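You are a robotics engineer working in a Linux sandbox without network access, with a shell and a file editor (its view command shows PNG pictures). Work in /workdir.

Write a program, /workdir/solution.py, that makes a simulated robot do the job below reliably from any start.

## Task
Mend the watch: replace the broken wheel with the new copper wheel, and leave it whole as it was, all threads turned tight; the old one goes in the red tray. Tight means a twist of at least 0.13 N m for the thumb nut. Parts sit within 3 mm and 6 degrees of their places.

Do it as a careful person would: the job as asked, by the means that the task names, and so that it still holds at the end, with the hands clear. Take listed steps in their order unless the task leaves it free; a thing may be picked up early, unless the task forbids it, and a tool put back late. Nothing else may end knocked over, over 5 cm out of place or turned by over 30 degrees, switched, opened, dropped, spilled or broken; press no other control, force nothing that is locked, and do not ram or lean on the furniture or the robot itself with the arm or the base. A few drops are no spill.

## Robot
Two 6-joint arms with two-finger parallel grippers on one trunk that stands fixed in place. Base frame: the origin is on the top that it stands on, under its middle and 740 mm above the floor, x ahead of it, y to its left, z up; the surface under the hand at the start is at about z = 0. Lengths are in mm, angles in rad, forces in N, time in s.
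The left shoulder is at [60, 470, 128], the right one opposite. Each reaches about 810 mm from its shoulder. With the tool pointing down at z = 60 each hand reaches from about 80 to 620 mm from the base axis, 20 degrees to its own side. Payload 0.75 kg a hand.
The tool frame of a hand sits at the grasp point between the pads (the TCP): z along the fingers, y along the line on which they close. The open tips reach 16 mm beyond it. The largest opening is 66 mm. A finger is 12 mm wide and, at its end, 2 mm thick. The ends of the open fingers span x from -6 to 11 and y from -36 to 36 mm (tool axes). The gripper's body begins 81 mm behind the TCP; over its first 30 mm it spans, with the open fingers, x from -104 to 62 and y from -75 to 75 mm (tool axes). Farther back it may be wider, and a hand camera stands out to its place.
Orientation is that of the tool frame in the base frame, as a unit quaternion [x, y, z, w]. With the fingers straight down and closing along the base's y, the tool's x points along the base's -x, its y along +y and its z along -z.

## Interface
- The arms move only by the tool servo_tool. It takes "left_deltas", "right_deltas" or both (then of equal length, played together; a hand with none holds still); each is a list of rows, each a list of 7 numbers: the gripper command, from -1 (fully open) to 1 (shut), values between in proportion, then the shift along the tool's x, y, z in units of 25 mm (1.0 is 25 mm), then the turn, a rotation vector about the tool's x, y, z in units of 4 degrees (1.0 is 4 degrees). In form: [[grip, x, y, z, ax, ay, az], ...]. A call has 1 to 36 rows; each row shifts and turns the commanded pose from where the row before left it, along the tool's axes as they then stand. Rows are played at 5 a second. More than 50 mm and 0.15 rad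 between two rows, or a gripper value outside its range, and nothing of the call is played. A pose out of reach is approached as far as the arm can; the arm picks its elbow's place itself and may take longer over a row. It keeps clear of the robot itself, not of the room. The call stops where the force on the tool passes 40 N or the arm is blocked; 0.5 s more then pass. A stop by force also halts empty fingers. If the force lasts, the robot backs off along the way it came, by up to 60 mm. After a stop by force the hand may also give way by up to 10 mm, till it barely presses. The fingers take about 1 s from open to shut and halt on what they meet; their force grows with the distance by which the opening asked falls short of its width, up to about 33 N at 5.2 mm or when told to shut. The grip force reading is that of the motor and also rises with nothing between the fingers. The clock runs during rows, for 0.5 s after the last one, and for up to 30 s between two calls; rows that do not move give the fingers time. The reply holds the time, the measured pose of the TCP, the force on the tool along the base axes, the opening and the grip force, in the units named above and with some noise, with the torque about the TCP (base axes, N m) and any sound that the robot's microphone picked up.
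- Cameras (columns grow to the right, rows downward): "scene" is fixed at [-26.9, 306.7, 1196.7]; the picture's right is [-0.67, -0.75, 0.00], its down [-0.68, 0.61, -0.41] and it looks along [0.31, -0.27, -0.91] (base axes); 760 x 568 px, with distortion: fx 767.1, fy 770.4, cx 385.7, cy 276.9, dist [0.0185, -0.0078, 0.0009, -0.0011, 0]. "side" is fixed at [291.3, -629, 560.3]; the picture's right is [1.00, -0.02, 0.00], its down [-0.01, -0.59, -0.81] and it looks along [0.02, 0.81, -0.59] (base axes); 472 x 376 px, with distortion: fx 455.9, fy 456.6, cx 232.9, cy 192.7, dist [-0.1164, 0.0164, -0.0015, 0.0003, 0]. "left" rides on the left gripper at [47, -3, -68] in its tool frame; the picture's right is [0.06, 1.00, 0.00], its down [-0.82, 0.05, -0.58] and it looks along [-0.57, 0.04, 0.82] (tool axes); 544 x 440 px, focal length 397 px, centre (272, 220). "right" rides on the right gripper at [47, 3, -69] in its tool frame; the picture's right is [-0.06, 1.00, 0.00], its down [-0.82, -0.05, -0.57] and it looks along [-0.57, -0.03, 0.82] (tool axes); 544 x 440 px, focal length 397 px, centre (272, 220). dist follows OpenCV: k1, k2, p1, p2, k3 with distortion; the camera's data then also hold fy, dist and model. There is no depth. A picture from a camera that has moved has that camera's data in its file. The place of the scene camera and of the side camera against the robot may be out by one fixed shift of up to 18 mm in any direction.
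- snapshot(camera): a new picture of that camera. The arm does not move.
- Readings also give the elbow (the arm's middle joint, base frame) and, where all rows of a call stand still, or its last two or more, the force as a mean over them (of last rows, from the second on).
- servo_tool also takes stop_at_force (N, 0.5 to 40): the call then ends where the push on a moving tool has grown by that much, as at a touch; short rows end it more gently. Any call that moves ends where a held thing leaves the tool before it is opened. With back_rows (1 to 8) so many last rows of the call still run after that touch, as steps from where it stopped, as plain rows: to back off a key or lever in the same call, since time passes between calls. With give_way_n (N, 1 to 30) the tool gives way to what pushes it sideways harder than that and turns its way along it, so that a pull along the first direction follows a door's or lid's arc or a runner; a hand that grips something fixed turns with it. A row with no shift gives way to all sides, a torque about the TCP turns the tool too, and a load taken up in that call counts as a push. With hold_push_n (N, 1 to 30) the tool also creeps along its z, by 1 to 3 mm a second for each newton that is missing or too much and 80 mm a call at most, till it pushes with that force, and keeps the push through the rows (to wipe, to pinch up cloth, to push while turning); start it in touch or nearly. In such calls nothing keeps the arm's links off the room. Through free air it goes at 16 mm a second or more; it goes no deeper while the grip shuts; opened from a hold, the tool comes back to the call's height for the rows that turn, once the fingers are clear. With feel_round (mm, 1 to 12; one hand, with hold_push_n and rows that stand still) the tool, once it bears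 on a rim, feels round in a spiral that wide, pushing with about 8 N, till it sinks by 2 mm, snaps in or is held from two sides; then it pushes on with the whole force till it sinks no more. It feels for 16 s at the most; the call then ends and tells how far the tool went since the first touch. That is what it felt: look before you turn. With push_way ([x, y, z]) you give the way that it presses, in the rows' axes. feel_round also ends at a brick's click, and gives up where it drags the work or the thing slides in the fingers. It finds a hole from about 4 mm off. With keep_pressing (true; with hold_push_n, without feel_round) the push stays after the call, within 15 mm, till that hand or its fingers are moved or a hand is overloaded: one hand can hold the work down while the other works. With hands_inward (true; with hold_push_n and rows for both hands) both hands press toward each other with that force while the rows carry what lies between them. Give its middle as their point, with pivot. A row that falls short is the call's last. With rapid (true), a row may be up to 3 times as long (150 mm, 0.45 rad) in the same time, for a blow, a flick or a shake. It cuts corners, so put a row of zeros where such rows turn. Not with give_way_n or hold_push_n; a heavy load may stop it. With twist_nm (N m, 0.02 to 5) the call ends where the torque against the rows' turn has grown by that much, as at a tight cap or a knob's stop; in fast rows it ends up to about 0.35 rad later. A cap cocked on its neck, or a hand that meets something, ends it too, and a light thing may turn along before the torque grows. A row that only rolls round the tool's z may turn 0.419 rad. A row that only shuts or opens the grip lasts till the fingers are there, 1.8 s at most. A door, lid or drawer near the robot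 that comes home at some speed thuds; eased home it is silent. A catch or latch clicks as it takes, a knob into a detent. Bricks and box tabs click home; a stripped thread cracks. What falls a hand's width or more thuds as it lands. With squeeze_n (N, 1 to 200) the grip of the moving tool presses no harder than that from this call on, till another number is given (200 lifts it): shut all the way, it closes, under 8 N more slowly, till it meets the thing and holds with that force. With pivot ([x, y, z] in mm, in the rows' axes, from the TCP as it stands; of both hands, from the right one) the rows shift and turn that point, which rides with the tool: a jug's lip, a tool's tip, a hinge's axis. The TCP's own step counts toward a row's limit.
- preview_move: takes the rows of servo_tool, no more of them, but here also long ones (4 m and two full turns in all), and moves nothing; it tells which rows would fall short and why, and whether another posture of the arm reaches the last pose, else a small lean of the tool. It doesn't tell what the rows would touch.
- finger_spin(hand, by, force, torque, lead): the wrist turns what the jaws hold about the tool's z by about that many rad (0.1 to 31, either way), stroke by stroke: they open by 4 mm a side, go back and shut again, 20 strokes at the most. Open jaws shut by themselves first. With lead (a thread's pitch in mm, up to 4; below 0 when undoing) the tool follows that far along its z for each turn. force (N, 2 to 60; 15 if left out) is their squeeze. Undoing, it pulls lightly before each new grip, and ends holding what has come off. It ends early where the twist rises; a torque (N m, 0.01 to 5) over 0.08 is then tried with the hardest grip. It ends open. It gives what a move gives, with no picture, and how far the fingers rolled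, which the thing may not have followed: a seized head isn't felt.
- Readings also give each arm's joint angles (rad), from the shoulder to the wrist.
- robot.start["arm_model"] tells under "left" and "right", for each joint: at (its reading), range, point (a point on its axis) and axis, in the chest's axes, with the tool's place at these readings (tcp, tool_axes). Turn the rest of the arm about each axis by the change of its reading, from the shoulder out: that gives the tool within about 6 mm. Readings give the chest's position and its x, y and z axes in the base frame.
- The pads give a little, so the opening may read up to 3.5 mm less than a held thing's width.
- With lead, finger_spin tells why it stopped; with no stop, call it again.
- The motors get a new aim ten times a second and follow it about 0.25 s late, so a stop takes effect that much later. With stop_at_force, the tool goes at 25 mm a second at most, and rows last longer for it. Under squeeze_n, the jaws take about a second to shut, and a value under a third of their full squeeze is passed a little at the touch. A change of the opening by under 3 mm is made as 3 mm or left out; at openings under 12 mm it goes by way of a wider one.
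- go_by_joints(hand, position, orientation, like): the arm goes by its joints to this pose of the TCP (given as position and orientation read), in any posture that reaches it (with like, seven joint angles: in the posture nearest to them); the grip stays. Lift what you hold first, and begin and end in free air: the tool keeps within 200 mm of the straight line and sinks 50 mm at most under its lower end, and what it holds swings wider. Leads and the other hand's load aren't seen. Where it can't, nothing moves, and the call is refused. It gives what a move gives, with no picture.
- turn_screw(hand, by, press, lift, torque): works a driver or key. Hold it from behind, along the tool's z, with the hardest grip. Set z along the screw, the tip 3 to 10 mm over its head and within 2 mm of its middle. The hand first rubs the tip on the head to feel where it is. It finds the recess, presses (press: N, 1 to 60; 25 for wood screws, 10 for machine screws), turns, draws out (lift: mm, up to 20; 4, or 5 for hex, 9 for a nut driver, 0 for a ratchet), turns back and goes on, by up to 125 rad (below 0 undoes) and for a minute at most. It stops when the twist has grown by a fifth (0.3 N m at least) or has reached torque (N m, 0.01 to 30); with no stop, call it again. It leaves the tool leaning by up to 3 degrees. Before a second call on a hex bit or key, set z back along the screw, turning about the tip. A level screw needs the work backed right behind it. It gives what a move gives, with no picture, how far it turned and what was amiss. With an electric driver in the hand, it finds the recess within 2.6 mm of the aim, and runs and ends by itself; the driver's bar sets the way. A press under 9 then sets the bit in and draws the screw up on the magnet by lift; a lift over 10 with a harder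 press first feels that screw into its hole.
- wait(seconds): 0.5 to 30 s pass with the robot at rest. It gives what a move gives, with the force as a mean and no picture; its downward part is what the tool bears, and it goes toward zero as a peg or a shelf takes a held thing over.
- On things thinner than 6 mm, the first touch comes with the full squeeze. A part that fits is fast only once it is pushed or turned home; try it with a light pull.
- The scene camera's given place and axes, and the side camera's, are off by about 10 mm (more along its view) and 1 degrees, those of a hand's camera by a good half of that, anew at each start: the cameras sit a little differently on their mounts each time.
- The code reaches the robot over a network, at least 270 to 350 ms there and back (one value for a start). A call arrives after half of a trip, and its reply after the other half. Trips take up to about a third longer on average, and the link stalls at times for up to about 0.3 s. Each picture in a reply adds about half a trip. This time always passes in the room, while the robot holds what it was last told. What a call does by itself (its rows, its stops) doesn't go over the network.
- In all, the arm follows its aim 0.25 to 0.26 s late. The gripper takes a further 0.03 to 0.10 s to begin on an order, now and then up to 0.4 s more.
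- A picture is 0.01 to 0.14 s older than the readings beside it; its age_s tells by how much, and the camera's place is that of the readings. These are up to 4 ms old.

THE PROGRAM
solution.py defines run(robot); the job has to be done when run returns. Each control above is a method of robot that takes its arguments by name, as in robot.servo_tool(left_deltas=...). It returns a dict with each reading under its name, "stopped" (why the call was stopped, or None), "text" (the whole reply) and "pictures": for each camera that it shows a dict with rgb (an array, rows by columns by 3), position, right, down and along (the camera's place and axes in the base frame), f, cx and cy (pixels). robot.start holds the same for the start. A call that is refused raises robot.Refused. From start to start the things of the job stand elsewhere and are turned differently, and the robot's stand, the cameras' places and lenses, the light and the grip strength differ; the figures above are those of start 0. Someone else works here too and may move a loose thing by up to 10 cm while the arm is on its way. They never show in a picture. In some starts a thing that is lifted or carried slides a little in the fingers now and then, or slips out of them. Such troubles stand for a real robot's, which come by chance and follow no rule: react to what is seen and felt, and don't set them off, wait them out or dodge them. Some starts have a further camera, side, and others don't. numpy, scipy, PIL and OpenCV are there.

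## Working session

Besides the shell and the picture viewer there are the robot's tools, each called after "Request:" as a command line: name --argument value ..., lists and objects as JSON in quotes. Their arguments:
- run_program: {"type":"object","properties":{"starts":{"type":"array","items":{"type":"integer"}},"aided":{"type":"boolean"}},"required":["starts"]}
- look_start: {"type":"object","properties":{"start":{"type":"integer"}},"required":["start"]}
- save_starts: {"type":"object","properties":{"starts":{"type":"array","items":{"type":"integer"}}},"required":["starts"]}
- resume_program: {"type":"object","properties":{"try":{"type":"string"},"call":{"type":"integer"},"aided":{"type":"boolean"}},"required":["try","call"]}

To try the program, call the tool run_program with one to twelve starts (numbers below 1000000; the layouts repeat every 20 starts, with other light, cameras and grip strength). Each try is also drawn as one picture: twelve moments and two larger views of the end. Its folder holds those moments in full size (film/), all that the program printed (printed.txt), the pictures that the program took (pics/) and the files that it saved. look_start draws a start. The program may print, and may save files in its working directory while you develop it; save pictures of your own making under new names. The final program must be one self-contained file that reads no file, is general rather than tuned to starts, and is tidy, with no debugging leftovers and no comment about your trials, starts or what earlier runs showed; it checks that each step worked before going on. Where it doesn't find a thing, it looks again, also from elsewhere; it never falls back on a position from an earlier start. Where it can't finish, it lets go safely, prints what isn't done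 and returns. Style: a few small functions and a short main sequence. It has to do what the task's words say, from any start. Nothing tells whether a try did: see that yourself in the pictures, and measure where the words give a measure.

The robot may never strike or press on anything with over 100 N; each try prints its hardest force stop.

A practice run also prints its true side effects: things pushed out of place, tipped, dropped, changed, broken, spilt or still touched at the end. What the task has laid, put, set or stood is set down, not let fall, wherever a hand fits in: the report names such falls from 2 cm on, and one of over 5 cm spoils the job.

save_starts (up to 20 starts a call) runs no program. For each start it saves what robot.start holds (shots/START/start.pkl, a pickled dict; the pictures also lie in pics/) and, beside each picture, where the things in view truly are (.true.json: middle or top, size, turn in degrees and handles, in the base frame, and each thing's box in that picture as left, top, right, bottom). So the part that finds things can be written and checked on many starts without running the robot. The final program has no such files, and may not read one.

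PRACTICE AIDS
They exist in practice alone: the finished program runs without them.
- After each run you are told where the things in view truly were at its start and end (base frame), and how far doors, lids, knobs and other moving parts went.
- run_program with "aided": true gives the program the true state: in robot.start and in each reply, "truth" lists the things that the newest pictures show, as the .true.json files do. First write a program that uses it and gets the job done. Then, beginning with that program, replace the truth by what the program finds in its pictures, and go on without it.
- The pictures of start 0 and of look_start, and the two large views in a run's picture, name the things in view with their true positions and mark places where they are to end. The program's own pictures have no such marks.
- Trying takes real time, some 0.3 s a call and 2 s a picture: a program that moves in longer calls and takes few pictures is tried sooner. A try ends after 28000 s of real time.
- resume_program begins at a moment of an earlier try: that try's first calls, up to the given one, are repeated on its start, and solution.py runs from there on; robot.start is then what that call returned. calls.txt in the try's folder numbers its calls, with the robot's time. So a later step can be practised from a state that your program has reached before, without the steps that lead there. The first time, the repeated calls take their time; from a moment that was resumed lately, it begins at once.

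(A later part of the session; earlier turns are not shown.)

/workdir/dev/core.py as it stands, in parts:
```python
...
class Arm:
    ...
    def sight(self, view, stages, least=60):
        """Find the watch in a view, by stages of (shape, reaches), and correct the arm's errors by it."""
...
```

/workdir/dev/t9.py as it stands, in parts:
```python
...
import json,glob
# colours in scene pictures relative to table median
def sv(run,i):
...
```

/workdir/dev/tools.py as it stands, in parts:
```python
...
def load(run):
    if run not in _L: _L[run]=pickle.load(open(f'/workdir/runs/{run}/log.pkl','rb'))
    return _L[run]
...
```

View /workdir/v/c.png

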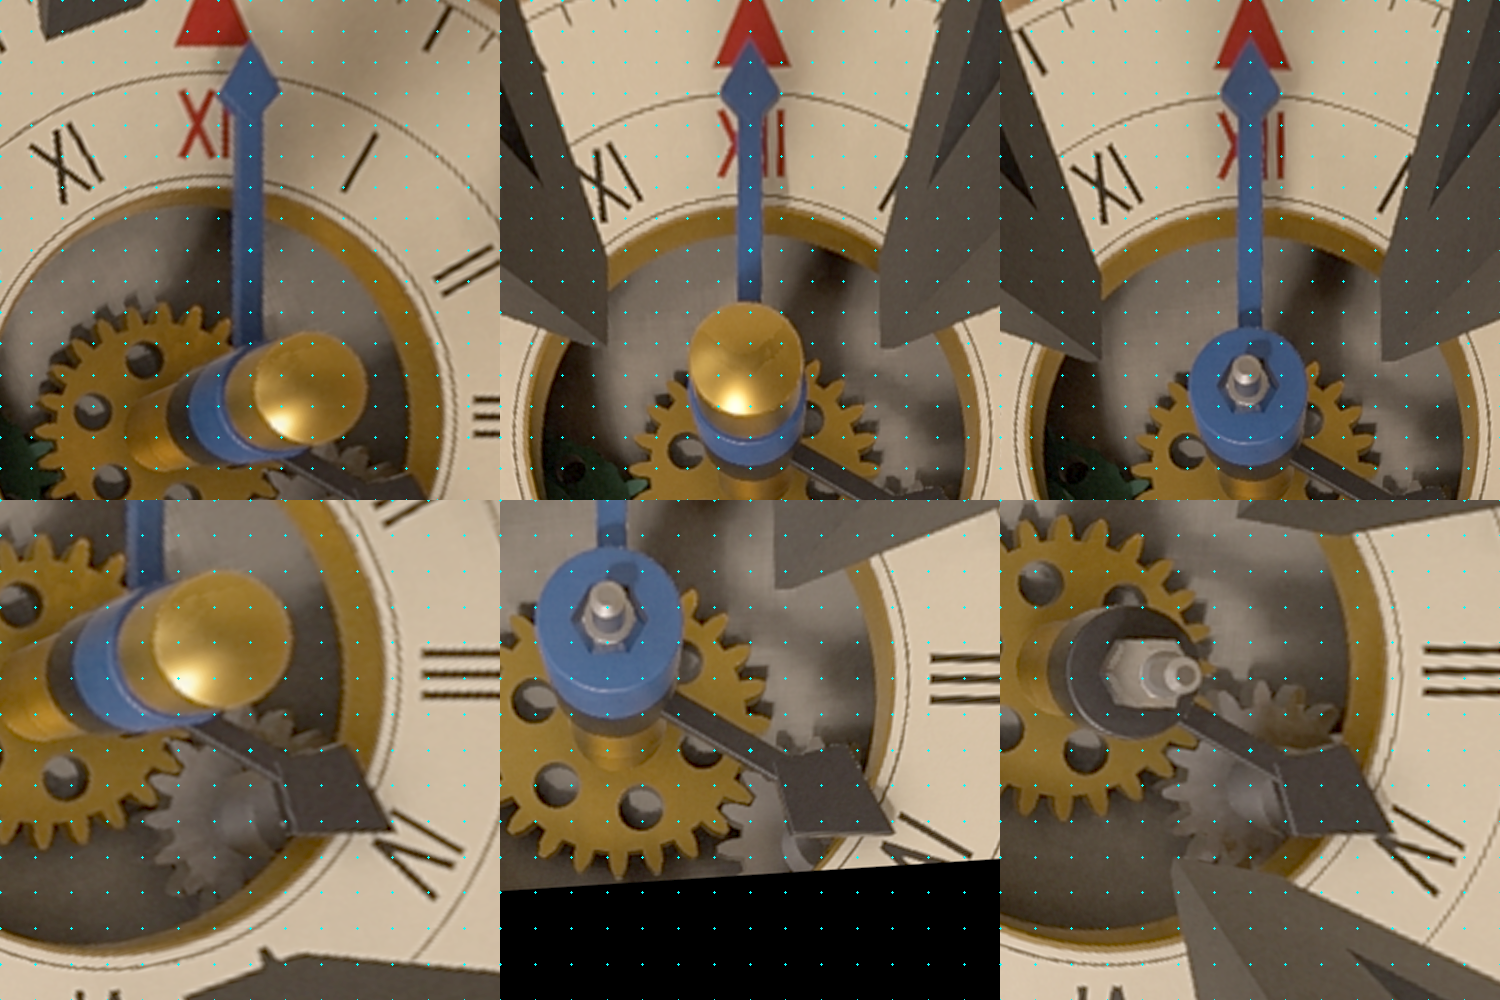

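```bash
mkdir -p /workdir/src && cd /workdir/src && cat > a_geometry.py <<'E'
"""Mend the watch: strip it, swap the broken wheel for the copper one, and build it up again.

Places are in the frame of the watch: the origin on the table under its axis, x towards XII, z up.
Lengths are in mm; angles are in degrees, except those of joints and rotation vectors.
"""
from collections import namedtuple
from dataclasses import dataclass

import cv2
import numpy as np
from numpy.linalg import inv, norm
from scipy.ndimage import distance_transform_edt, gaussian_filter1d, maximum_filter
from scipy.spatial.transform import Rotation

# ---------------------------------------------------------------- geometry

UP = np.array([0.0, 0.0, 1.0])
TIP = 16.0


def pose(position=(0, 0, 0), turn=(0, 0, 0)):
    """A 4 x 4 pose from a position and a rotation vector or matrix."""
    out = np.eye(4)
    turn = np.asarray(turn, float)
    out[:3, :3] = turn if turn.ndim == 2 else cv2.Rodrigues(turn)[0]
    out[:3, 3] = position
    return out


def place(frame, points):
    return np.asarray(points, float) @ frame[:3, :3].T + frame[:3, 3]


def gap(a, b):
    """Shift and rotation vector that lead from pose a to pose b, in their common axes."""
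    return np.r_[b[:3, 3] - a[:3, 3], Rotation.from_matrix(b[:3, :3] @ a[:3, :3].T).as_rotvec()]


def nudged(frame, step):
    return pose(frame[:3, 3] + step[:3], cv2.Rodrigues(np.asarray(step[3:], float))[0] @ frame[:3, :3])


def raised(frame, height):
    return pose(height * UP) @ frame


def polar(radius, degrees, z=0.0):
    angle = np.radians(degrees)
    return np.stack(np.broadcast_arrays(radius * np.cos(angle), radius * np.sin(angle), z), -1)


def upright(position, degrees=0.0):
    return pose(position, UP * np.radians(degrees))


def heading(frame):
    return np.degrees(np.arctan2(frame[1, 0], frame[0, 0]))


def lean(frame):
    return np.degrees(np.arccos(np.clip(frame[2, 2], -1, 1)))


def wrap(degrees, period=360.0):
    return (degrees + period / 2) % period - period / 2


def pointing_down(tips, degrees):
    """The tool with its axis upright, its fingertips at tips and its camera looking towards degrees."""
    return upright(tips, degrees) @ pose(TIP * UP, np.diag([-1.0, 1.0, -1.0]))


def spread(*sigmas):
    return np.diag(np.hstack(sigmas) ** 2.0)


E
cat > b_pictures.py <<'E'
# ---------------------------------------------------------------- pictures

# Weightings of a picture's log colours.
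BRIGHT = np.array([1, 1, 1]) / 3
WARM = np.array([0.7, 0.0, -0.7])
RED = np.array([0.9, -0.7, -0.2])


class View:
    """A picture and the pose of the camera that took it."""

    def __init__(self, picture, camera):
        self.camera = camera
        self.focus = np.array([picture["f"], picture.get("fy", picture["f"])])
        self.middle = np.array([picture["cx"], picture["cy"]]) - 0.5
        self.distortion = picture.get("dist", np.zeros(5))
        self.log = cv2.GaussianBlur(np.log(picture["rgb"].astype(np.float32) + 12), (0, 0), 0.6)
        self.blind = np.ones(self.log.shape[:2], np.uint8)
        self.blind[3:-3, 3:-3] = 0

    def project(self, points):
        local = (np.asarray(points, float) - self.camera[:3, 3]) @ self.camera[:3, :3]
        depth = np.maximum(local[..., 2], 5.0)
        x, y = local[..., 0] / depth, local[..., 1] / depth
        if any(self.distortion):
            k1, k2, p1, p2, k3 = self.distortion
            r2 = np.minimum(x * x + y * y, 1.0)
            scale = 1 + r2 * (k1 + r2 * (k2 + r2 * k3))
            x, y = (x * scale + 2 * p1 * x * y + p2 * (r2 + 2 * x * x),
                    y * scale + 2 * p2 * x * y + p1 * (r2 + 2 * y * y))
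        return np.stack([x, y], -1) * self.focus + self.middle

    def sample(self, pixels):
        pixels = np.clip(pixels, -9, 9999).astype(np.float32)
        return cv2.remap(self.log, pixels[..., 0], pixels[..., 1], cv2.INTER_LINEAR, borderMode=cv2.BORDER_REPLICATE)

    def sees(self, pixels):
        rows, columns = self.blind.shape
        return self.blind[np.clip(pixels[..., 1], 0, rows - 1).round().astype(int),
                          np.clip(pixels[..., 0], 0, columns - 1).round().astype(int)] == 0

    def hide(self, points):
        """Leave out the part of the picture that the hull of these points covers."""
        hull = cv2.convexHull(np.clip(self.project(points), -3000, 3000).astype(np.int32))
        cv2.fillConvexPoly(self.blind, hull, 1)
        cv2.polylines(self.blind, [hull], True, 1, 6)

    def from_above(self, centre, half, step):
        """A level square of points round centre, their colours, and which of them are in sight."""
        ticks = np.arange(-half, half + step / 2, step)
        points = np.stack(np.broadcast_arrays(ticks[:, None], ticks[None], 0.0), -1) + centre
        pixels = self.project(points)
        return points, self.sample(pixels), self.sees(pixels)


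def camera_of(picture):
    axes = np.array([picture["right"], picture["down"], picture["along"]]).T
    return pose(picture["position"], Rotation.from_matrix(axes).as_matrix())


def spots(view, rings, centre, half, most=4):
    """The places near centre that best show a pattern of rings, each (inner, outer, colour weighting)."""
    size = max(outer for _, outer, _ in rings)
    step = max(1.0, size / 40)
    points, colours, seen = view.from_above(centre, half + size, step)
    ticks = np.arange(-int(size / step), int(size / step) + 1) * step
    radius, score = np.hypot(ticks[:, None], ticks), 0
    for inner, outer, colour in rings:
        ring = ((radius >= inner) & (radius <= outer)).astype(float)
        cover = cv2.filter2D(seen * 1.0, -1, ring / ring.sum())
        mean = cv2.filter2D(seen * (colours @ colour), -1, ring / ring.sum()) / np.maximum(cover, 0.01)
        score = score + np.where(cover > 0.4, mean, -9)
    peaks = (score == maximum_filter(score, int(size / step) | 1)) & (score > 0.15)
    peaks &= abs(points - centre).max(-1) <= half
    return points[peaks][np.argsort(-score[peaks])[:most]]


# An edge: its points, its direction there, the way across it, and the colour weighting that rises on that
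# way ("line" for a dark line). Where a wall hangs from the edge and faces the eye, its foot is seen instead.
Curve = namedtuple("Curve", "points along across change wall", defaults=[0.0])
Fit = namedtuple("Fit", "pose share count doubt")


def find_edges(view, frame, curve, reach):
    """Search across a curve for its edge. Gives its visible points, their finds, normals and success."""
    facing = ((place(inv(frame), view.camera[:3, 3]) - curve.points) * curve.across).sum(1) > 0
    points = curve.points - curve.wall * facing[:, None] * UP
    at, ahead, outside = (view.project(place(frame, points + 0.1 * way)) for way in (0, curve.along, curve.across))
    normal = (ahead - at)[:, ::-1] * [1, -1]
    normal *= (np.sign((normal * (outside - at)).sum(1)) / (norm(normal, axis=1) + 1e-12))[:, None]
    steps = np.arange(-reach - 3, reach + 3.01, 0.5)
    profile = view.sample(at[:, None] + steps[:, None] * normal[:, None])
    if isinstance(curve.change, str):
        strength = 4 * gaussian_filter1d(profile @ BRIGHT, 2, axis=1, order=2)
    else:
        strength = 2 * gaussian_filter1d(profile @ curve.change, 2, axis=1, order=1)
    before, here, after, steps = strength[:, 5:-7], strength[:, 6:-6], strength[:, 7:-5], steps[6:-6]
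    score = np.minimum(here, 0.15) * np.exp(-0.5 * (steps / reach) ** 2) * (here >= before) * (here > after)
    best = np.arange(len(at)), score.argmax(1)
    bend = np.minimum(before[best] - 2 * here[best] + after[best], -1e-9)
    offset = steps[best[1]] + np.clip(0.25 * (before[best] - after[best]) / bend, -0.5, 0.5)
    seen = view.sees(at)
    return points[seen], (at + offset[:, None] * normal)[seen], normal[seen], (score[best] > 0.012)[seen]


def staged(curves, *reaches):
    return [(curves, reach) for reach in reaches]


def fit(view, stages, guess, doubt, start=None):
    """Fit a shape's edges to a picture, in stages of (curves, reach of the search in pixels).

    doubt is the covariance of guess, and start is where the search begins. Gives the pose, the
    share of the visible edge points that agree with it, their number, and the doubt that is left.
    """
    step, stiffness = gap(guess, guess if start is None else start), inv(doubt)
    for curves, reach in stages:
        edges = [find_edges(view, nudged(guess, step), curve, reach) for curve in curves]
        points, finds, normals, found = map(np.concatenate, zip(*edges))
        if found.sum() < 6:
            return Fit(guess, 0.0, 0, doubt)

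        def misses(trial):
            return ((view.project(place(nudged(guess, trial), points)) - finds) * normals).sum(1)

        miss = misses(step)
        slope = np.array([misses(step + 1e-4 * axis) - miss for axis in np.eye(6)]).T / 1e-4
        for turn in range(5):
            weight = found / (1 + (miss / max(0.4, reach / (2 + 2 * turn))) ** 2)
            left = inv(slope.T @ (slope * weight[:, None]) + stiffness)
            step = step - left @ (slope.T @ (weight * miss) + stiffness @ step)
            miss = misses(step)
    agree = found & (abs(miss) < 1.0)
    return Fit(nudged(guess, step), agree.mean(), int(agree.sum()), left)


def best(fits):
    return max(fits, key=lambda found: found.count * found.share)


E
cat > c_shapes.py <<'E'
# ---------------------------------------------------------------- shapes

def circle(radius, z, change, count, wall=0.0, centre=(0, 0, 0)):
    degrees = (np.arange(count) + 0.5) * 360 / count
    return Curve(polar(radius, degrees, z) + centre, polar(1, degrees + 90), polar(1, degrees), change, wall)


def lines(starts, ends, change, count, wall=0.0, across=None):
    """Straight edges; unless told otherwise, the way across them is level and to their right."""
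    starts, ends = np.atleast_2d(starts, ends)
    share = (np.arange(count) + 0.5) / count
    points = (starts[:, None] + share[:, None] * (ends - starts)[:, None]).reshape(-1, 3)
    along = np.repeat((ends - starts) / norm(ends - starts, axis=1)[:, None], count, 0)
    return Curve(points, along, np.cross(along, UP) if across is None else np.array(across, float), change, wall)


def outline(corners, change, count, wall=0.0):
    return lines(corners[:-1], corners[1:], change, count, wall)


def moved(curves, frame):
    turn = frame[:3, :3].T
    return [Curve(place(frame, c.points), c.along @ turn, c.across @ turn, c.change, c.wall) for c in curves]


def merged(curves):
    """One curve from several of the same kind."""
    return Curve(*(np.concatenate([curve[field] for curve in curves]) for field in range(3)), *curves[0][3:])


def toothed(teeth, profile, z, change, count, wall):
    """A round outline whose teeth have this profile of (radius, half width), from root to tip."""
    radius, half = np.array(profile, float).T
    flank = np.degrees(np.arcsin(half / radius))
    degrees = (np.arange(teeth)[:, None] * 360 / teeth + np.r_[-flank, flank[::-1]]).ravel()
    corners = polar(np.tile(np.r_[radius, radius[::-1]], teeth), degrees, z)
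    return outline(np.r_[corners, corners[:1]], change, count, wall)


def wheel_shape(teeth, colour, holes):
    tips = toothed(teeth, [(teeth - 2.4, 1.65), (teeth, 1.35), (teeth + 2, 0.55)], 5, -colour, 1, 5)
    count, radius, size, first = holes
    centres = polar(radius, first + np.arange(count) * 360 / count)
    return [tips, merged([circle(size, 5, colour, 16, centre=centre) for centre in centres])]


def hand_shape(colour, neck, widest, half, tip):
    side = np.array([[18, 2, 2.5], [neck, 2, 2.5], [widest, half, 2.5], [tip, 0, 2.5]])
    return [circle(9.5, 10, -colour, 60, 10), outline(np.r_[side * [1, -1, 1], side[-2::-1]], -colour, 10, 2.5)]


def finger_corners(opening, side):
    """Tip corners (near, far, outer) and two points up the finger (far inner, near outer), from the tips."""
    corners = np.array([[8.2, 0, 0], [-1.6, 0, 0], [8.2, 2, 0], [-17.9, 4.55, -45], [16.4, 19.3, -40]])
    return (corners + [0, opening / 2, 0]) * [1, side, 1]


def finger_edges(opening):
    curves = []
    for side in (1, -1):
        near, far, outer, far_up, outer_up = finger_corners(opening, side)
        curves += [lines(near + 0.12 * (far - near), far + 0.12 * (near - far), BRIGHT, 14, across=(0, -side, 0)),
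                   lines(far + 0.05 * (far_up - far), far_up, BRIGHT, 25, across=(0, -side, 0)),
                   lines(outer + 0.05 * (outer_up - outer), outer_up, BRIGHT, 25, across=(1, side, 0))]
    return curves


def finger_hull(opening, side):
    near, far, outer, far_up, outer_up = finger_corners(opening, side)
    return np.array([near, far, outer, far + 1.4 * (far_up - far), outer + 1.4 * (outer_up - outer)]) + TIP * UP


def dial_stages(z):
    """The stages that fit the dial with its face at this height: rims, then hours, then all its print."""
    def ticks(degrees, inner, outer, count):
        return lines(polar(inner, degrees, z), polar(outer, degrees, z), "line", count)

    rims = [circle(86, z, WARM - BRIGHT, 180), circle(40, z, BRIGHT - WARM, 90)]
    hours = [ticks(np.arange(30, 360, 30), 74, 78.5, 5)]
    fine = [merged([circle(42, z, "line", 90), circle(60, z, "line", 150), circle(83, z, "line", 120),
                    ticks(np.arange(0, 360, 6), 79.8, 81.5, 2), *hours])]
    return staged(rims + hours, 12, 6) + staged(fine, 3, 2, 1.5)


E
cd ../dev; cat > lib.py <<'E'
import glob,pickle,sys,os
for _f in sorted(glob.glob('/workdir/src/[a-z]_*.py')): exec(compile(open(_f).read(),_f,'exec'))
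np.set_printoptions(linewidth=220, suppress=True, precision=2)
DEG=np.array([1,1,1,57.3,57.3,57.3])
_L={}
def load(run):
    if run not in _L: _L[run]=pickle.load(open(f'/workdir/runs/{run}/log.pkl','rb'))
    return _L[run]
def picture(run,i):
    e=load(run)['log'][i]; p=dict(next(iter(e['r']['pictures'].values()))); p['rgb']=cv2.imdecode(np.frombuffer(p['rgb'],np.uint8),1); return p
def view(run,i,seen=True):
    e=load(run)['log'][i]; p=picture(run,i)
    v=View(p,e['camera'] if 'camera' in e else camera_of(p)); v.e=e; v.rgb=p['rgb']
    if 'tool' in e:
        v.tool=e['tool']
        for s in (1,-1): v.hide(place(e['tool'],finger_hull(e['opening'],s)))
        if seen and e.get('seen') is not None: v.tool=e['seen']@inv(e['camera'])@e['tool']; v.camera=e['seen']
    return v
def rect(v,c,z,r,size=600,gain=1.3,grid=5):
    u=(np.arange(size)-size/2+.5)*2*r/size
    P=np.stack([c[0]-u[:,None]+0*u[None],c[1]-u[None]+0*u[:,None],np.full((size,size),z)],-1)
    px=v.project(P).astype(np.float32)
    im=cv2.remap(v.rgb,px[...,0],px[...,1],cv2.INTER_CUBIC)
    im=(255*(im/255.)**(1/gain)).astype(np.uint8)
    if grid:
        for x in np.arange(-int(r/grid)*grid,r+.1,grid):
            for y in np.arange(-int(r/grid)*grid,r+.1,grid):
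                cv2.circle(im,(int(size/2+x*size/2/r),int(size/2+y*size/2/r)),2 if x==0 and y==0 else 1,(0,255,255),-1)
    return im
def overlay(v,frame,curves,scale=2,box=None,gain=1.3,text=''):
    im=(255*(v.rgb/255.)**(1/gain)).astype(np.uint8)
    x0,y0=0,0
    if box is not None:
        if np.isscalar(box): box=[*v.project(frame[:3,3]+5*UP),box]
        x0,y0=int(box[0]-box[2]),int(box[1]-box[2]); M=np.array([[1.,0,-x0],[0,1,-y0]]); im=cv2.warpAffine(im,M,(2*box[2],2*box[2]))
    im=cv2.resize(im,None,fx=scale,fy=scale,interpolation=cv2.INTER_CUBIC)
    for c in curves:
        pts,finds,nor,ok=find_edges(v,frame,c,1.5)
        if not len(pts): continue
        px=v.project(place(frame,pts))
        good=ok&(abs(((finds-px)*nor).sum(1))<1)
        for p,g in zip(px,good): cv2.circle(im,tuple(((p-[x0,y0]+.5)*scale*16-8).astype(int).tolist()),16,(0,255,0) if g else (255,0,255),-1,cv2.LINE_AA,4)
    if text: cv2.putText(im,text,(4,im.shape[0]-8),0,0.5,(0,255,255),1,cv2.LINE_AA)
    return im
def save(ims,cols=3,name='v/c.png'):
    h=max(i.shape[0] for i in ims); w=max(i.shape[1] for i in ims); rows=(len(ims)+cols-1)//cols
    W=np.zeros((rows*h,cols*w,3),np.uint8)
    for k,im in enumerate(ims): W[k//cols*h:k//cols*h+im.shape[0],k%cols*w:k%cols*w+im.shape[1]]=im
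    cv2.imwrite('/workdir/'+name,W[...,::-1])
def calibrate(make,p0,items,steps=3,reach=2,sig=None):
    """items: (view, guess, doubt). make(params)->curves"""
    p=np.array(p0,float); sig=np.ones(len(p)) if sig is None else np.array(sig,float); poses=[g for _,g,_ in items]
    for it in range(steps):
        n=len(p); H=np.zeros((n+6*len(items),)*2); g=np.zeros(len(H)); H[:n,:n]=np.diag(1/sig**2); g[:n]=(p-p0)/sig**2; info=[]
        for k,(v,G,D) in enumerate(items):
            f=fit(v,staged(make(p),*((12,6,3,reach) if it==0 else (3,reach))),G,D,poses[k]); poses[k]=F=f.pose; info.append((f.share,f.count))
            eye=place(inv(F),v.camera[:3,3]); base=make(p)
            def pts(q):
                out=[]
                for c,b in zip(make(q),base):
                    facing=((eye-b.points)*b.across).sum(1)>0; P0=b.points-b.wall*facing[:,None]*UP
                    out.append((c.points-c.wall*facing[:,None]*UP)[v.sees(v.project(place(F,P0)))])
                return np.concatenate(out)
            _,fi,no,ok=map(np.concatenate,zip(*(find_edges(v,F,c,reach) for c in base)))
            ms=lambda q,s:((v.project(place(nudged(F,s),pts(q)))-fi)*no).sum(1)
            m=ms(p,np.zeros(6)); J=np.array([ms(p+1e-4*a,np.zeros(6))-m for a in np.eye(n)]+[ms(p,1e-4*a)-m for a in np.eye(6)]).T/1e-4
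            w=ok/(1+(m/.6)**2); ix=np.r_[:n,n+6*k:n+6*k+6]
            H[np.ix_(ix,ix)]+=J.T@(J*w[:,None]); g[ix]+=J.T@(w*m)
            H[np.ix_(ix[n:],ix[n:])]+=inv(D); g[ix[n:]]+=inv(D)@gap(G,F)
        d=-np.linalg.solve(H,g); p=p+d[:n]; poses=[nudged(F,d[n+6*k:n+6*k+6]) for k,F in enumerate(poses)]
    print('params',p,'+-',np.sqrt(np.diag(inv(H))[:n]))
    print('shares',np.array(info)[:,0])
    return p,poses
E
cat > t11.py <<'E'
from lib import *
# mounts
for s in (1,2,3,4,6,8,9,10,12,13,15,17):
    d=load(f'014_start{s}'); st=d['start']
    for side,i in (('left',1),('right',3)):
        rd=pose(st[side+'_position'],Rotation.from_quat(st[side+'_orientation']).as_matrix()); gm=inv(rd)@camera_of(st['pictures'][side])
        out=[]
        for p in (st['pictures'][side],picture(f'014_start{s}',i)):
            v=View(p,gm); tips=pose(TIP*UP); cv=finger_edges(st[side+'_opening'])
            f=best([fit(v,staged(cv,20,12,6,3,2),pose((x,y,TIP+z)),spread([4]*3,[.007]*3)) for x in (-7,0,7) for y in (-7,0,7) for z in (-8,0,8)])
            out.append('%.2f %s'%(f.share,gap(tips,f.pose)*DEG))
        print(s,side[0],*out)
E
time python3 t11.py
```

```text
1 l 0.91 [ 2.07  2.67  4.17  0.01 -0.11 -0.06] 1.00 [ 2.08  2.66  4.17  0.02 -0.07 -0.06]
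1 r 0.99 [-9.57 -2.39 12.53 -0.1   0.3  -0.44] 0.98 [-9.56 -2.4  12.55 -0.13  0.32 -0.47]
2 l 0.97 [ 2.51 -1.18  1.51  0.65  0.13  0.04] 1.00 [ 2.49 -1.18  1.52  0.64  0.07  0.03]
2 r 1.00 [-5.95 -2.81  8.36  0.21 -0.37  0.09] 1.00 [-5.92 -2.76  8.33  0.13 -0.35  0.06]
3 l 0.97 [-3.7   0.55  9.7  -0.13  0.42  0.15] 0.96 [-3.7   0.55  9.68 -0.14  0.35  0.09]
3 r 0.96 [ 3.41  1.02 -4.08  0.23 -0.09 -0.1 ] 0.99 [ 3.41  1.04 -4.09  0.24 -0.05 -0.05]
4 l 0.99 [-3.71 -0.29  2.38 -0.07 -0.07  0.19] 1.00 [-3.71 -0.29  2.37 -0.08 -0.06  0.18]
4 r 0.98 [ 0.4  -0.26 -2.55 -0.04  0.32 -0.36] 1.00 [ 0.39 -0.25 -2.51 -0.05  0.29 -0.37]
6 l 0.91 [-1.94  1.71  5.57  0.15 -0.16  0.2 ] 1.00 [-1.92  1.71  5.56  0.15 -0.11  0.21]
6 r 0.98 [ 0.2   2.12 -5.48 -0.61 -0.01 -0.13] 1.00 [ 0.25  2.19 -5.57 -0.68  0.07 -0.11]
8 l 0.98 [-0.74 -0.63  9.88  0.47  0.44 -0.16] 1.00 [-0.7  -0.62  9.87  0.47  0.49 -0.13]
8 r 0.99 [ 6.64 -4.76 -3.94  0.27  0.59 -0.1 ] 1.00 [ 6.66 -4.75 -3.96  0.27  0.64 -0.12]
9 l 0.85 [ 1.25  0.24 -4.47  0.18  0.16  0.15] 0.99 [ 1.32  0.19 -4.6   0.32  0.27  0.18]
9 r 0.95 [ 4.75 -3.98 -3.96 -0.08  0.3   0.05] 0.99 [ 4.8  -3.95 -4.01 -0.19  0.41  0.01]
10 l 1.00 [ 4.22 -2.35 -8.29  0.15 -0.06  0.48] 0.98 [ 4.23 -2.38 -8.28  0.19  0.04  0.45]
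10 r 0.96 [ 2.04 -0.45  6.02 -0.35  0.47  0.21] 0.98 [ 2.06 -0.44  6.03 -0.39  0.47  0.19]
12 l 0.98 [ 6.67  1.18 -6.96  0.32  0.    0.53] 0.98 [ 6.7   1.17 -6.92  0.23  0.13  0.46]
12 r 0.85 [ 6.62  7.   -2.07  0.28  0.47 -0.47] 0.96 [ 6.65  7.09 -2.09  0.28  0.53 -0.33]
13 l 0.99 [-1.48 -0.59 -1.33  0.28 -0.29  0.52] 1.00 [-1.47 -0.61 -1.31  0.24 -0.29  0.42]
13 r 0.99 [ 2.02  0.86  2.44  0.51 -0.29 -0.59] 1.00 [ 2.09  0.92  2.33  0.38 -0.16 -0.61]
15 l 0.99 [-10.61  -6.65   0.43   0.64  -0.29   0.16] 0.99 [-10.58  -6.64   0.38   0.65  -0.25   0.17]
15 r 0.99 [-5.34 -0.58 -2.9  -0.38  0.01  0.01] 1.00 [-5.36 -0.57 -2.87 -0.38 -0.03  0.02]
17 l 0.90 [ 0.14  4.67 -5.47  0.06  0.18  0.23] 0.99 [ 0.14  4.66 -5.51  0.04  0.23  0.21]
17 r 0.97 [ 2.29  2.7  -1.99  0.37  0.27 -0.4 ] 1.00 [ 2.36  2.78 -2.11  0.25  0.41 -0.38]
real	0m12.902s
user	0m12.814s
sys	0m0.184s
```

```bash
cd /workdir/dev; cat > t12.py <<'E'
from lib import *
R9='009_start0'; R13='013_start0'
def seated(run,i):
    v=view(run,i); f=fit(v,dial_stages(40),np.eye(4),spread([3]*3,[.02]*3)); v.camera=inv(f.pose)@v.camera; v.tool=inv(f.pose)@v.tool; return v
tight=spread(.3,.3,.1,.003,.003,.03); loose=spread(8,8,1.5,.01,.01,.1)
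ims=[]
def hand(col):
    def make(p):
        side=np.array([[18,p[0],p[1]],[p[2],p[0],p[1]],[p[3],p[4],p[1]],[p[5],0,p[1]]])
        return [circle(p[6],p[7],-col,60,p[7]),outline(np.r_[side*[1,-1,1],side[-2::-1]],-col,10,p[1]-p[8])]
    return make
def ontable(run,i,xy,yaw=0): return (view(run,i),upright((*xy,0),yaw),loose)
def tipsxy(run,i): return place(load(run)['log'][i]['tool'],TIP*UP)
print([tipsxy(R9,i) for i in (27,30,50,53,76,79)])
it=[(seated(R9,i),upright((0,0,51),0),tight) for i in (4,6,8,34)]+[ontable(R9,i,tipsxy(R9,50)[:2]-[2.5,0]) for i in (53,55)]
mk=hand(-WARM); p,P=calibrate(mk,[2,2.5,47,50.5,4.8,58.5,9.5,10,0],it)
ims+=[overlay(v,F,mk(p),1.5,(*v.project(place(F,(22,0,4))),110)) for (v,_,_),F in zip(it,P)][2:]
it=[(seated(R9,i),upright((0,0,41),-120),tight) for i in (57,)]+[ontable(R9,i,tipsxy(R9,76)[:2]-[2.5,0],-20) for i in (79,81)]
mk=hand(-BRIGHT); p,P=calibrate(mk,[2,2.5,28,32.5,7.5,45,9.5,10,0],it)
ims+=[overlay(v,F,mk(p),1.5,(*v.project(place(F,(15,0,4))),110)) for (v,_,_),F in zip(it,P)]
mk=lambda p:[circle(p[0],p[1],-WARM,80,p[1])]
it=[(seated(R9,i),upright((0,0,62),0),tight) for i in (4,6,8)]+[ontable(R9,i,tipsxy(R9,27)[:2]-[2.5,0]) for i in (30,32,53)]
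p,P=calibrate(mk,[8,8],it)
ims+=[overlay(v,F,mk(p),3,55) for (v,_,_),F in zip(it,P)][1:]
save(ims,4)
E
python3 t12.py
```

```text
[array([-135.98,   90.22,    4.99]), array([-134.84,   88.41,   27.01]), array([-147.55,  141.21,    1.6 ]), array([-145.02,  140.06,   22.56]), array([-146.75,  199.63,    1.11]), array([-145.55,  197.34,   22.85])]
params [ 1.84  2.71 47.08 50.57  4.44 58.7   9.12  9.66  0.7 ] +- [0.04 0.42 0.32 0.29 0.12 0.37 0.06 0.38 0.45]
shares [0.74 0.71 0.73 0.8  0.8  0.74]
params [ 1.73  2.87 27.3  32.93  7.09 44.95  8.96 11.79  0.28] +- [0.07 0.59 0.33 0.33 0.16 0.43 0.12 0.56 0.57]
shares [0.47 0.68 0.7 ]
params [7.74 8.68] +- [0.05 0.23]
shares [0.96 0.8  0.88 0.93 0.7  1.  ]
```

View /workdir/v/c.png

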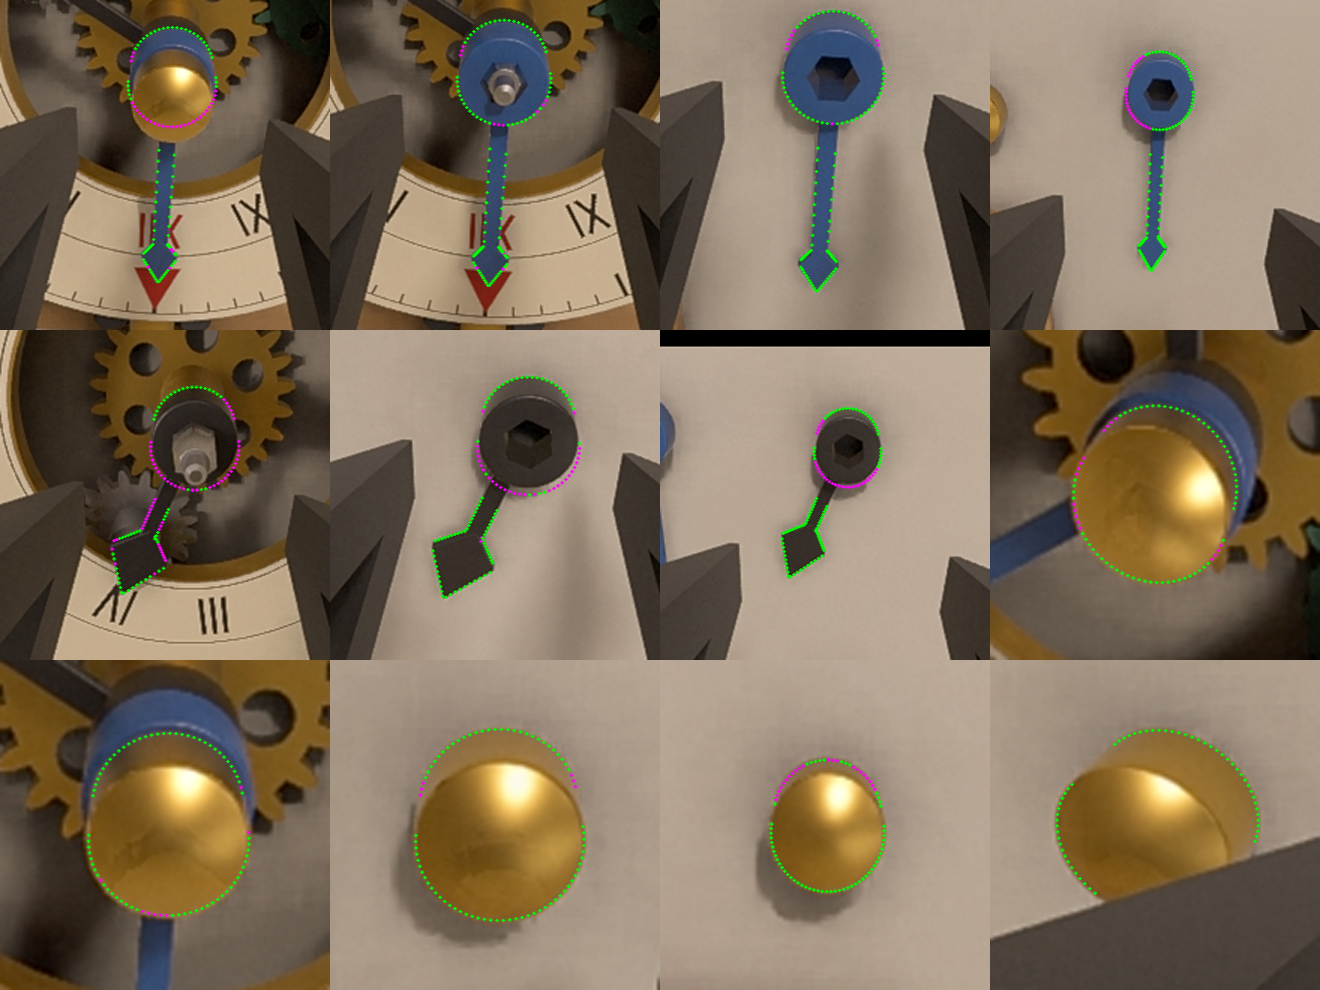

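```bash
cd /workdir; python3 - <<'E'
s=open('src/b_pictures.py').read()
a=s.index('    steps = np.arange(-reach - 3'); b=s.index('def staged')
s=s[:a]+'''    steps = np.arange(-reach - 3, reach + 3.01, 0.5)
    profile, line = view.sample(at[:, None] + steps[:, None] * normal[:, None]), isinstance(curve.change, str)
    slopes, strength = (gaussian_filter1d(values, 2, axis=1, order=1 + line)
                        for values in (profile, np.log(profile) @ (4 * BRIGHT if line else 2 * curve.change)))
    here = strength[:, 6:-6] * (strength[:, 6:-6] >= strength[:, 5:-7]) * (strength[:, 6:-6] > strength[:, 7:-5])
    score = np.sqrt(np.clip(here, 0, 0.15 if line else 0.4)) * np.exp(-0.4 * (steps[6:-6] / reach) ** 2)
    row, peak = np.arange(len(at)), score.argmax(1) + 6
    before, top, after = ((slopes[row, peak + side] * slopes[row, peak]).sum(1) for side in (-1, 0, 1))
    offset = steps[peak] + np.clip(0.25 * (after - before) / np.maximum(2 * top - before - after, 1e-9), -1, 1)
    seen = view.sees(at)
    return points[seen], (at + offset[:, None] * normal)[seen], normal[seen], (score.max(1) > 0.1)[seen]


'''+s[b:]
s=s.replace('''        self.log = cv2.GaussianBlur(np.log(picture["rgb"].astype(np.float32) + 12), (0, 0), 0.6)
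        self.blind = np.ones(self.log.shape[:2], np.uint8)''','''        self.image = cv2.GaussianBlur(picture["rgb"].astype(np.float32) + 12, (0, 0), 0.6)
        self.blind = np.ones(self.image.shape[:2], np.uint8)''')
s=s.replace('cv2.remap(self.log,','cv2.remap(self.image,').replace('return points, self.sample(pixels), self.sees(pixels)','return points, np.log(self.sample(pixels)), self.sees(pixels)').replace('their colours, and','their log colours, and')
open('src/b_pictures.py','w').write(s)
E
cd dev; python3 t12.py
```

```text
[array([-135.98,   90.22,    4.99]), array([-134.84,   88.41,   27.01]), array([-147.55,  141.21,    1.6 ]), array([-145.02,  140.06,   22.56]), array([-146.75,  199.63,    1.11]), array([-145.55,  197.34,   22.85])]
params [ 1.97  2.4  46.98 50.49  4.79 58.7   8.99  9.57  0.3 ] +- [0.04 0.4  0.29 0.27 0.12 0.35 0.06 0.33 0.4 ]
shares [0.76 0.76 0.75 0.97 0.96 0.93]
params [ 1.81  2.76 27.33 33.01  7.24 45.22  8.92 11.97  0.31] +- [0.07 0.59 0.32 0.32 0.16 0.43 0.11 0.54 0.57]
shares [0.49 0.71 0.74]
params [7.83 8.9 ] +- [0.05 0.22]
shares [0.99 0.82 0.99 0.94 0.78 1.  ]
```

```bash
cd /workdir/dev; cat > t12.py <<'E'
from lib import *
R9='009_start0'; R13='013_start0'
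def seated(run,i):
    v=view(run,i); f=fit(v,dial_stages(40),np.eye(4),spread([3]*3,[.02]*3)); v.camera=inv(f.pose)@v.camera; v.tool=inv(f.pose)@v.tool; return v
tight=spread(.3,.3,.1,.003,.003,.03); loose=spread(8,8,1.5,.01,.01,.1)
ims=[]
def hand(col):
    def make(p):
        side=np.array([[18,p[0],2.5],[p[1],p[0],2.5],[p[2],p[3],2.5],[p[4],0,2.5]])
        return [circle(9,9.7,-col,60,9.7),outline(np.r_[side*[1,-1,1],side[-2::-1]],-col,10,2.3)]
    return make
def ontable(run,i,xy,yaw=0): return (view(run,i),upright((*xy,0),yaw),loose)
def tipsxy(run,i): return place(load(run)['log'][i]['tool'],TIP*UP)
it=[(seated(R9,i),upright((0,0,41),-120),tight) for i in (34,57,)]+[ontable(R9,i,tipsxy(R9,76)[:2]-[2.5,0],-20) for i in (76,79,81)]
mk=hand(-BRIGHT); p,P=calibrate(mk,[2,27.3,33,7.3,45],it); print([F[:3,3] for F in P])
ims+=[overlay(v,F,mk(p),1.5,(*v.project(place(F,(15,0,4))),110)) for (v,_,_),F in zip(it,P)][1:]
# nuts
def mk(p): return [toothed(16,[(p[0],p[1]),(p[2],p[3])],p[4],-WARM,2,p[4])]
it=[]
for i,xy in ((21,(-198,100)),(61,(-198,151)),(104,(-193,202))):
    v=view(R13,i); f=best([fit(v,staged(mk([9.9,1.5,10.5,.8,10]),12,6,3),upright((*xy,0),t),loose) for t in (0,7,15)]); it.append((v,upright((*xy,0),heading(f.pose)),loose))
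for i,xy in ((26,polar(72,180)),(66,polar(72,-60))):
    v=seated(R13,i); f=best([fit(v,staged(mk([9.9,1.5,10.5,.8,10]),6,3),upright((*xy[:2],40),t),tight) for t in (0,7,15)]); it.append((v,upright((*xy[:2],40),heading(f.pose)),tight))
p,P=calibrate(mk,[9.9,1.5,10.5,.8,10],it); print([F[:3,3] for F in P])
ims+=[overlay(v,F,mk(p),3,55) for (v,_,_),F in zip(it,P)][1:]
# copper
def mk(p):
    tips = toothed(20, [(p[0], p[1]), (20, p[2]), (p[3], p[4])], p[5], -WARM, 1, p[5])
    return [tips, merged([circle(p[6], p[5], -WARM*-1, 16, centre=c) for c in polar(p[7], p[8]*5 + np.arange(4) * 90)])]
it=[]
for s in (1,2,3,6,9,10):
    run=f'014_start{s}'; v=view(run,17); c=spots(v,[(0,19,WARM),(25,32,-WARM)],np.r_[place(v.tool,TIP*UP)[:2],5],40)[0]
    f=best([fit(v,staged(mk([17.6,1.65,1.35,22,.55,5,3,12,0])[:1],8,4,2),upright((*c[:2],0),t),spread(4,4,4,.02,.02,.1)) for t in range(0,18,5)])
    print(s,f.share,f.pose[:3,3],heading(f.pose))
    if s<4: ims.append(rect(v,f.pose[:3,3],f.pose[2,3]+5,25,330,1.5))
save(ims,4)
E
python3 t12.py
```

```text
params [ 1.83 27.53 33.26  7.32 45.5 ] +- [0.04 0.15 0.15 0.09 0.2 ]
shares [0.53 0.57 0.95 0.95 0.93]
[array([ 0.2 ,  0.01, 41.  ]), array([ 0.15, -0.06, 40.97]), array([-148.25,  199.72,   -1.26]), array([-148.15,  199.38,   -1.41]), array([-148.3 ,  199.11,   -1.49])]
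params [10.05  1.45 10.28  0.79 10.12] +- [0.06 0.18 0.05 0.12 0.22]
shares [0.83 0.84 0.8  0.8  0.78]
[array([-195.93,   99.67,   -0.34]), array([-197.12,  151.75,   -0.22]), array([-189.71,  202.02,   -0.03]), array([-71.57,  -0.14,  40.02]), array([ 35.8 , -62.14,  40.01])]
1 0.85 [ -31.98 -305.98   -2.88] 10.331432075970795
2 0.8416666666666667 [ -93.69 -205.49   -2.41] 3.9388199710008776
3 0.8083333333333333 [ -25.   -142.52   -2.07] 2.4094745041058534
6 0.85 [ -34.8  -163.01   -0.93] 2.52364223440176
9 0.8416666666666667 [-150.79 -107.23   -1.68] -3.0766745891701555
10 0.8333333333333334 [  48.44 -138.34   -2.38] 0.044077020490550144
```

View /workdir/v/c.png

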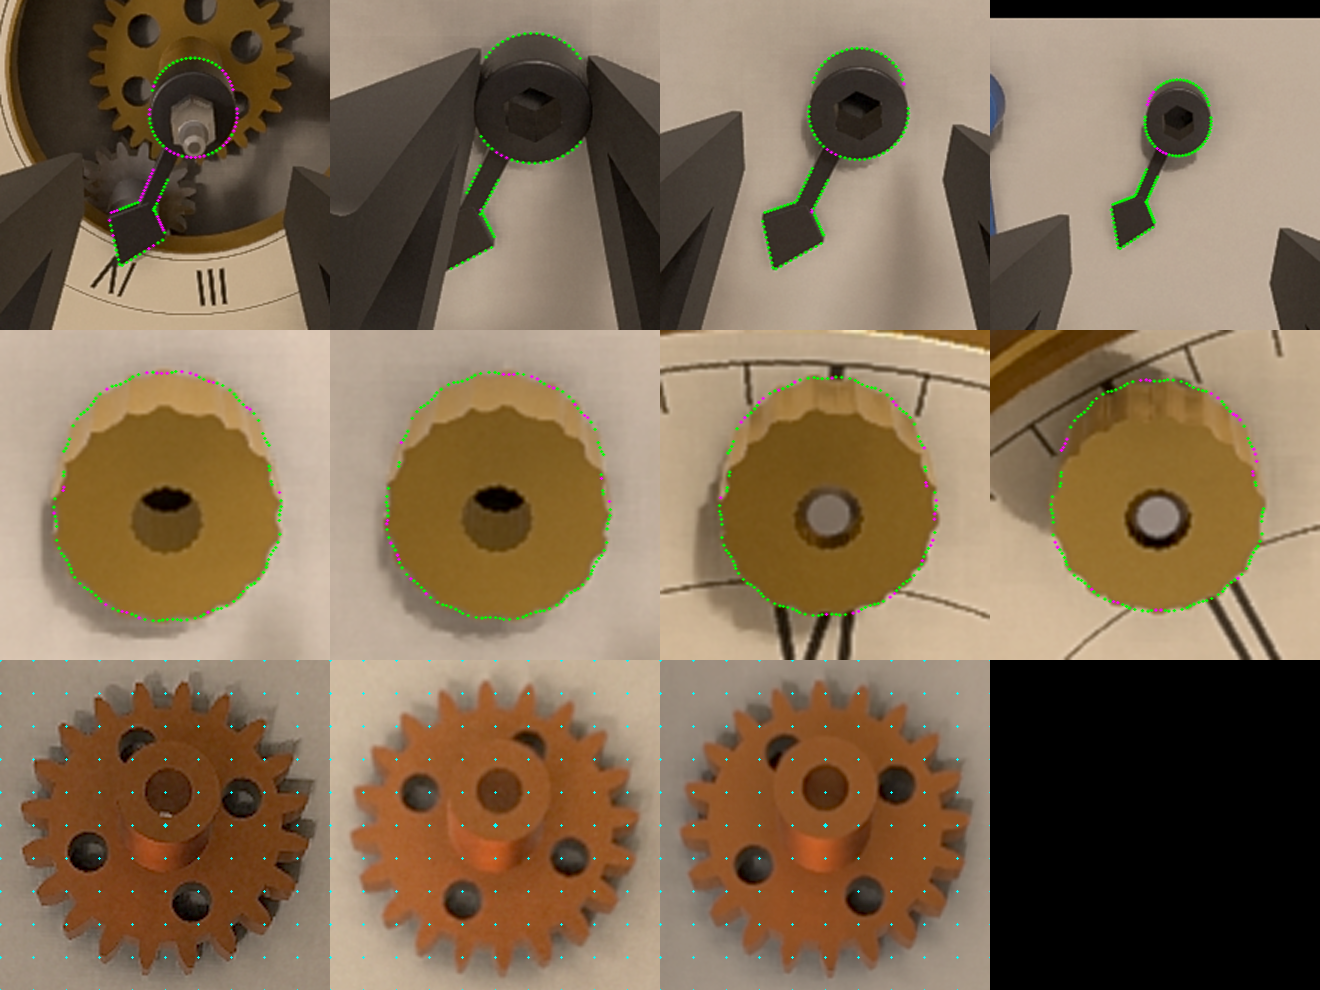

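```bash
cd /workdir/dev; cat > t12.py <<'E'
from lib import *
R9='009_start0'; R13='013_start0'
def seated(run,i):
    v=view(run,i); f=fit(v,dial_stages(40),np.eye(4),spread([3]*3,[.02]*3)); v.camera=inv(f.pose)@v.camera; v.tool=inv(f.pose)@v.tool; return v
tight=spread(.3,.3,.1,.003,.003,.03); loose=spread(8,8,1.5,.01,.01,.1)
for N in (15,18,20):
    def mk(p): return [toothed(N,[(p[0],p[1]),(p[2],p[3])],p[4],-WARM,1,p[4])]
    it=[]; p0=[9.9,1.3,10.4,.6,10]
    for i,xy in ((21,(-198,100)),(61,(-198,151)),(104,(-193,202))):
        v=view(R13,i); f=best([fit(v,staged(mk(p0),12,6,3),upright((*xy,0),t),loose) for t in (0,7,15)]); it.append((v,upright((*xy,0),heading(f.pose)),loose))
    for i,xy in ((26,polar(72,180)),(66,polar(72,-60))):
        v=seated(R13,i); f=best([fit(v,staged(mk(p0),6,3),upright((*xy[:2],40),t),tight) for t in (0,7,15)]); it.append((v,upright((*xy[:2],40),heading(f.pose)),tight))
    print(N); p,P=calibrate(mk,p0,it)
STUDS=polar(72,np.array([60,180,-60]))
def mk(p):
    return [circle(p[0],p[1],-WARM,120),circle(p[2],12,WARM,160),
      merged([circle(p[3],32,-WARM,30,20,c) for c in STUDS]), merged([circle(p[4],p[5],WARM,14,0,c) for c in STUDS]),
      merged([circle(p[6],32,WARM,14,0,c) for c in STUDS]),
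      toothed(24,[(p[7],p[8]),(24,p[9]),(p[10],p[11])],17,-WARM,1,p[12]),
      moved([toothed(20,[(p[7]-4,p[8]),(20,p[9]),(p[10]-4,p[11])],5,RED,1,p[12])],upright(polar(44,105,12),6))[0]]
p0=[89,31,82,6.5,2.5,50,3,21.6,1.65,1.35,26,.55,5]
it=[(view(R13,i),np.eye(4),spread(2,2,.7,.005,.005,.01)) for i in (137,140,143,146,149,152,155)]
p,P=calibrate(mk,p0,it,steps=4,reach=3,sig=[2,2,3,1,1,2,1,1,1,1,1,1,1])
for F in P: print(gap(np.eye(4),F)*DEG)
save([overlay(v,F,mk(p),1.5) for (v,_,_),F in [list(zip(it,P))[k] for k in (1,3,5,6)]],2)
E
python3 t12.py
```

```text
15
params [ 9.98  1.32 10.17  0.64 10.59] +- [0.11 0.89 0.08 0.48 0.3 ]
shares [0.82 0.85 0.87 0.75 0.78]
18
params [ 9.9   1.16 10.25  0.4  10.56] +- [0.08 0.82 0.07 0.58 0.26]
shares [0.93 0.89 0.9  0.92 0.88]
20
params [10.05  1.23 10.22  0.48 10.15] +- [0.08 0.86 0.07 0.53 0.27]
shares [0.74 0.81 0.85 0.79 0.86]
params [88.77 30.73 81.9   6.42  2.12 49.17  2.94 21.7   1.59  1.28 25.78  0.54  4.44] +- [0.09 0.14 0.12 0.04 0.07 0.16 0.07 0.05 0.58 0.58 0.04 0.56 0.17]
shares [0.61 0.62 0.58 0.54 0.58 0.62 0.53]
[ 0.73 -0.46 -1.1   0.17 -0.07  0.09]
[ 0.92 -0.43 -0.95  0.15 -0.02  0.22]
[ 0.41 -0.6  -0.94  0.04 -0.08  0.03]
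[ 0.36 -0.46 -0.63 -0.17 -0.    0.1 ]
[ 0.31 -0.58 -0.82  0.14 -0.15  0.05]
[ 0.87 -0.66 -0.43 -0.13 -0.34  0.08]
[ 0.71 -0.39 -0.18  0.1  -0.07  0.14]
```

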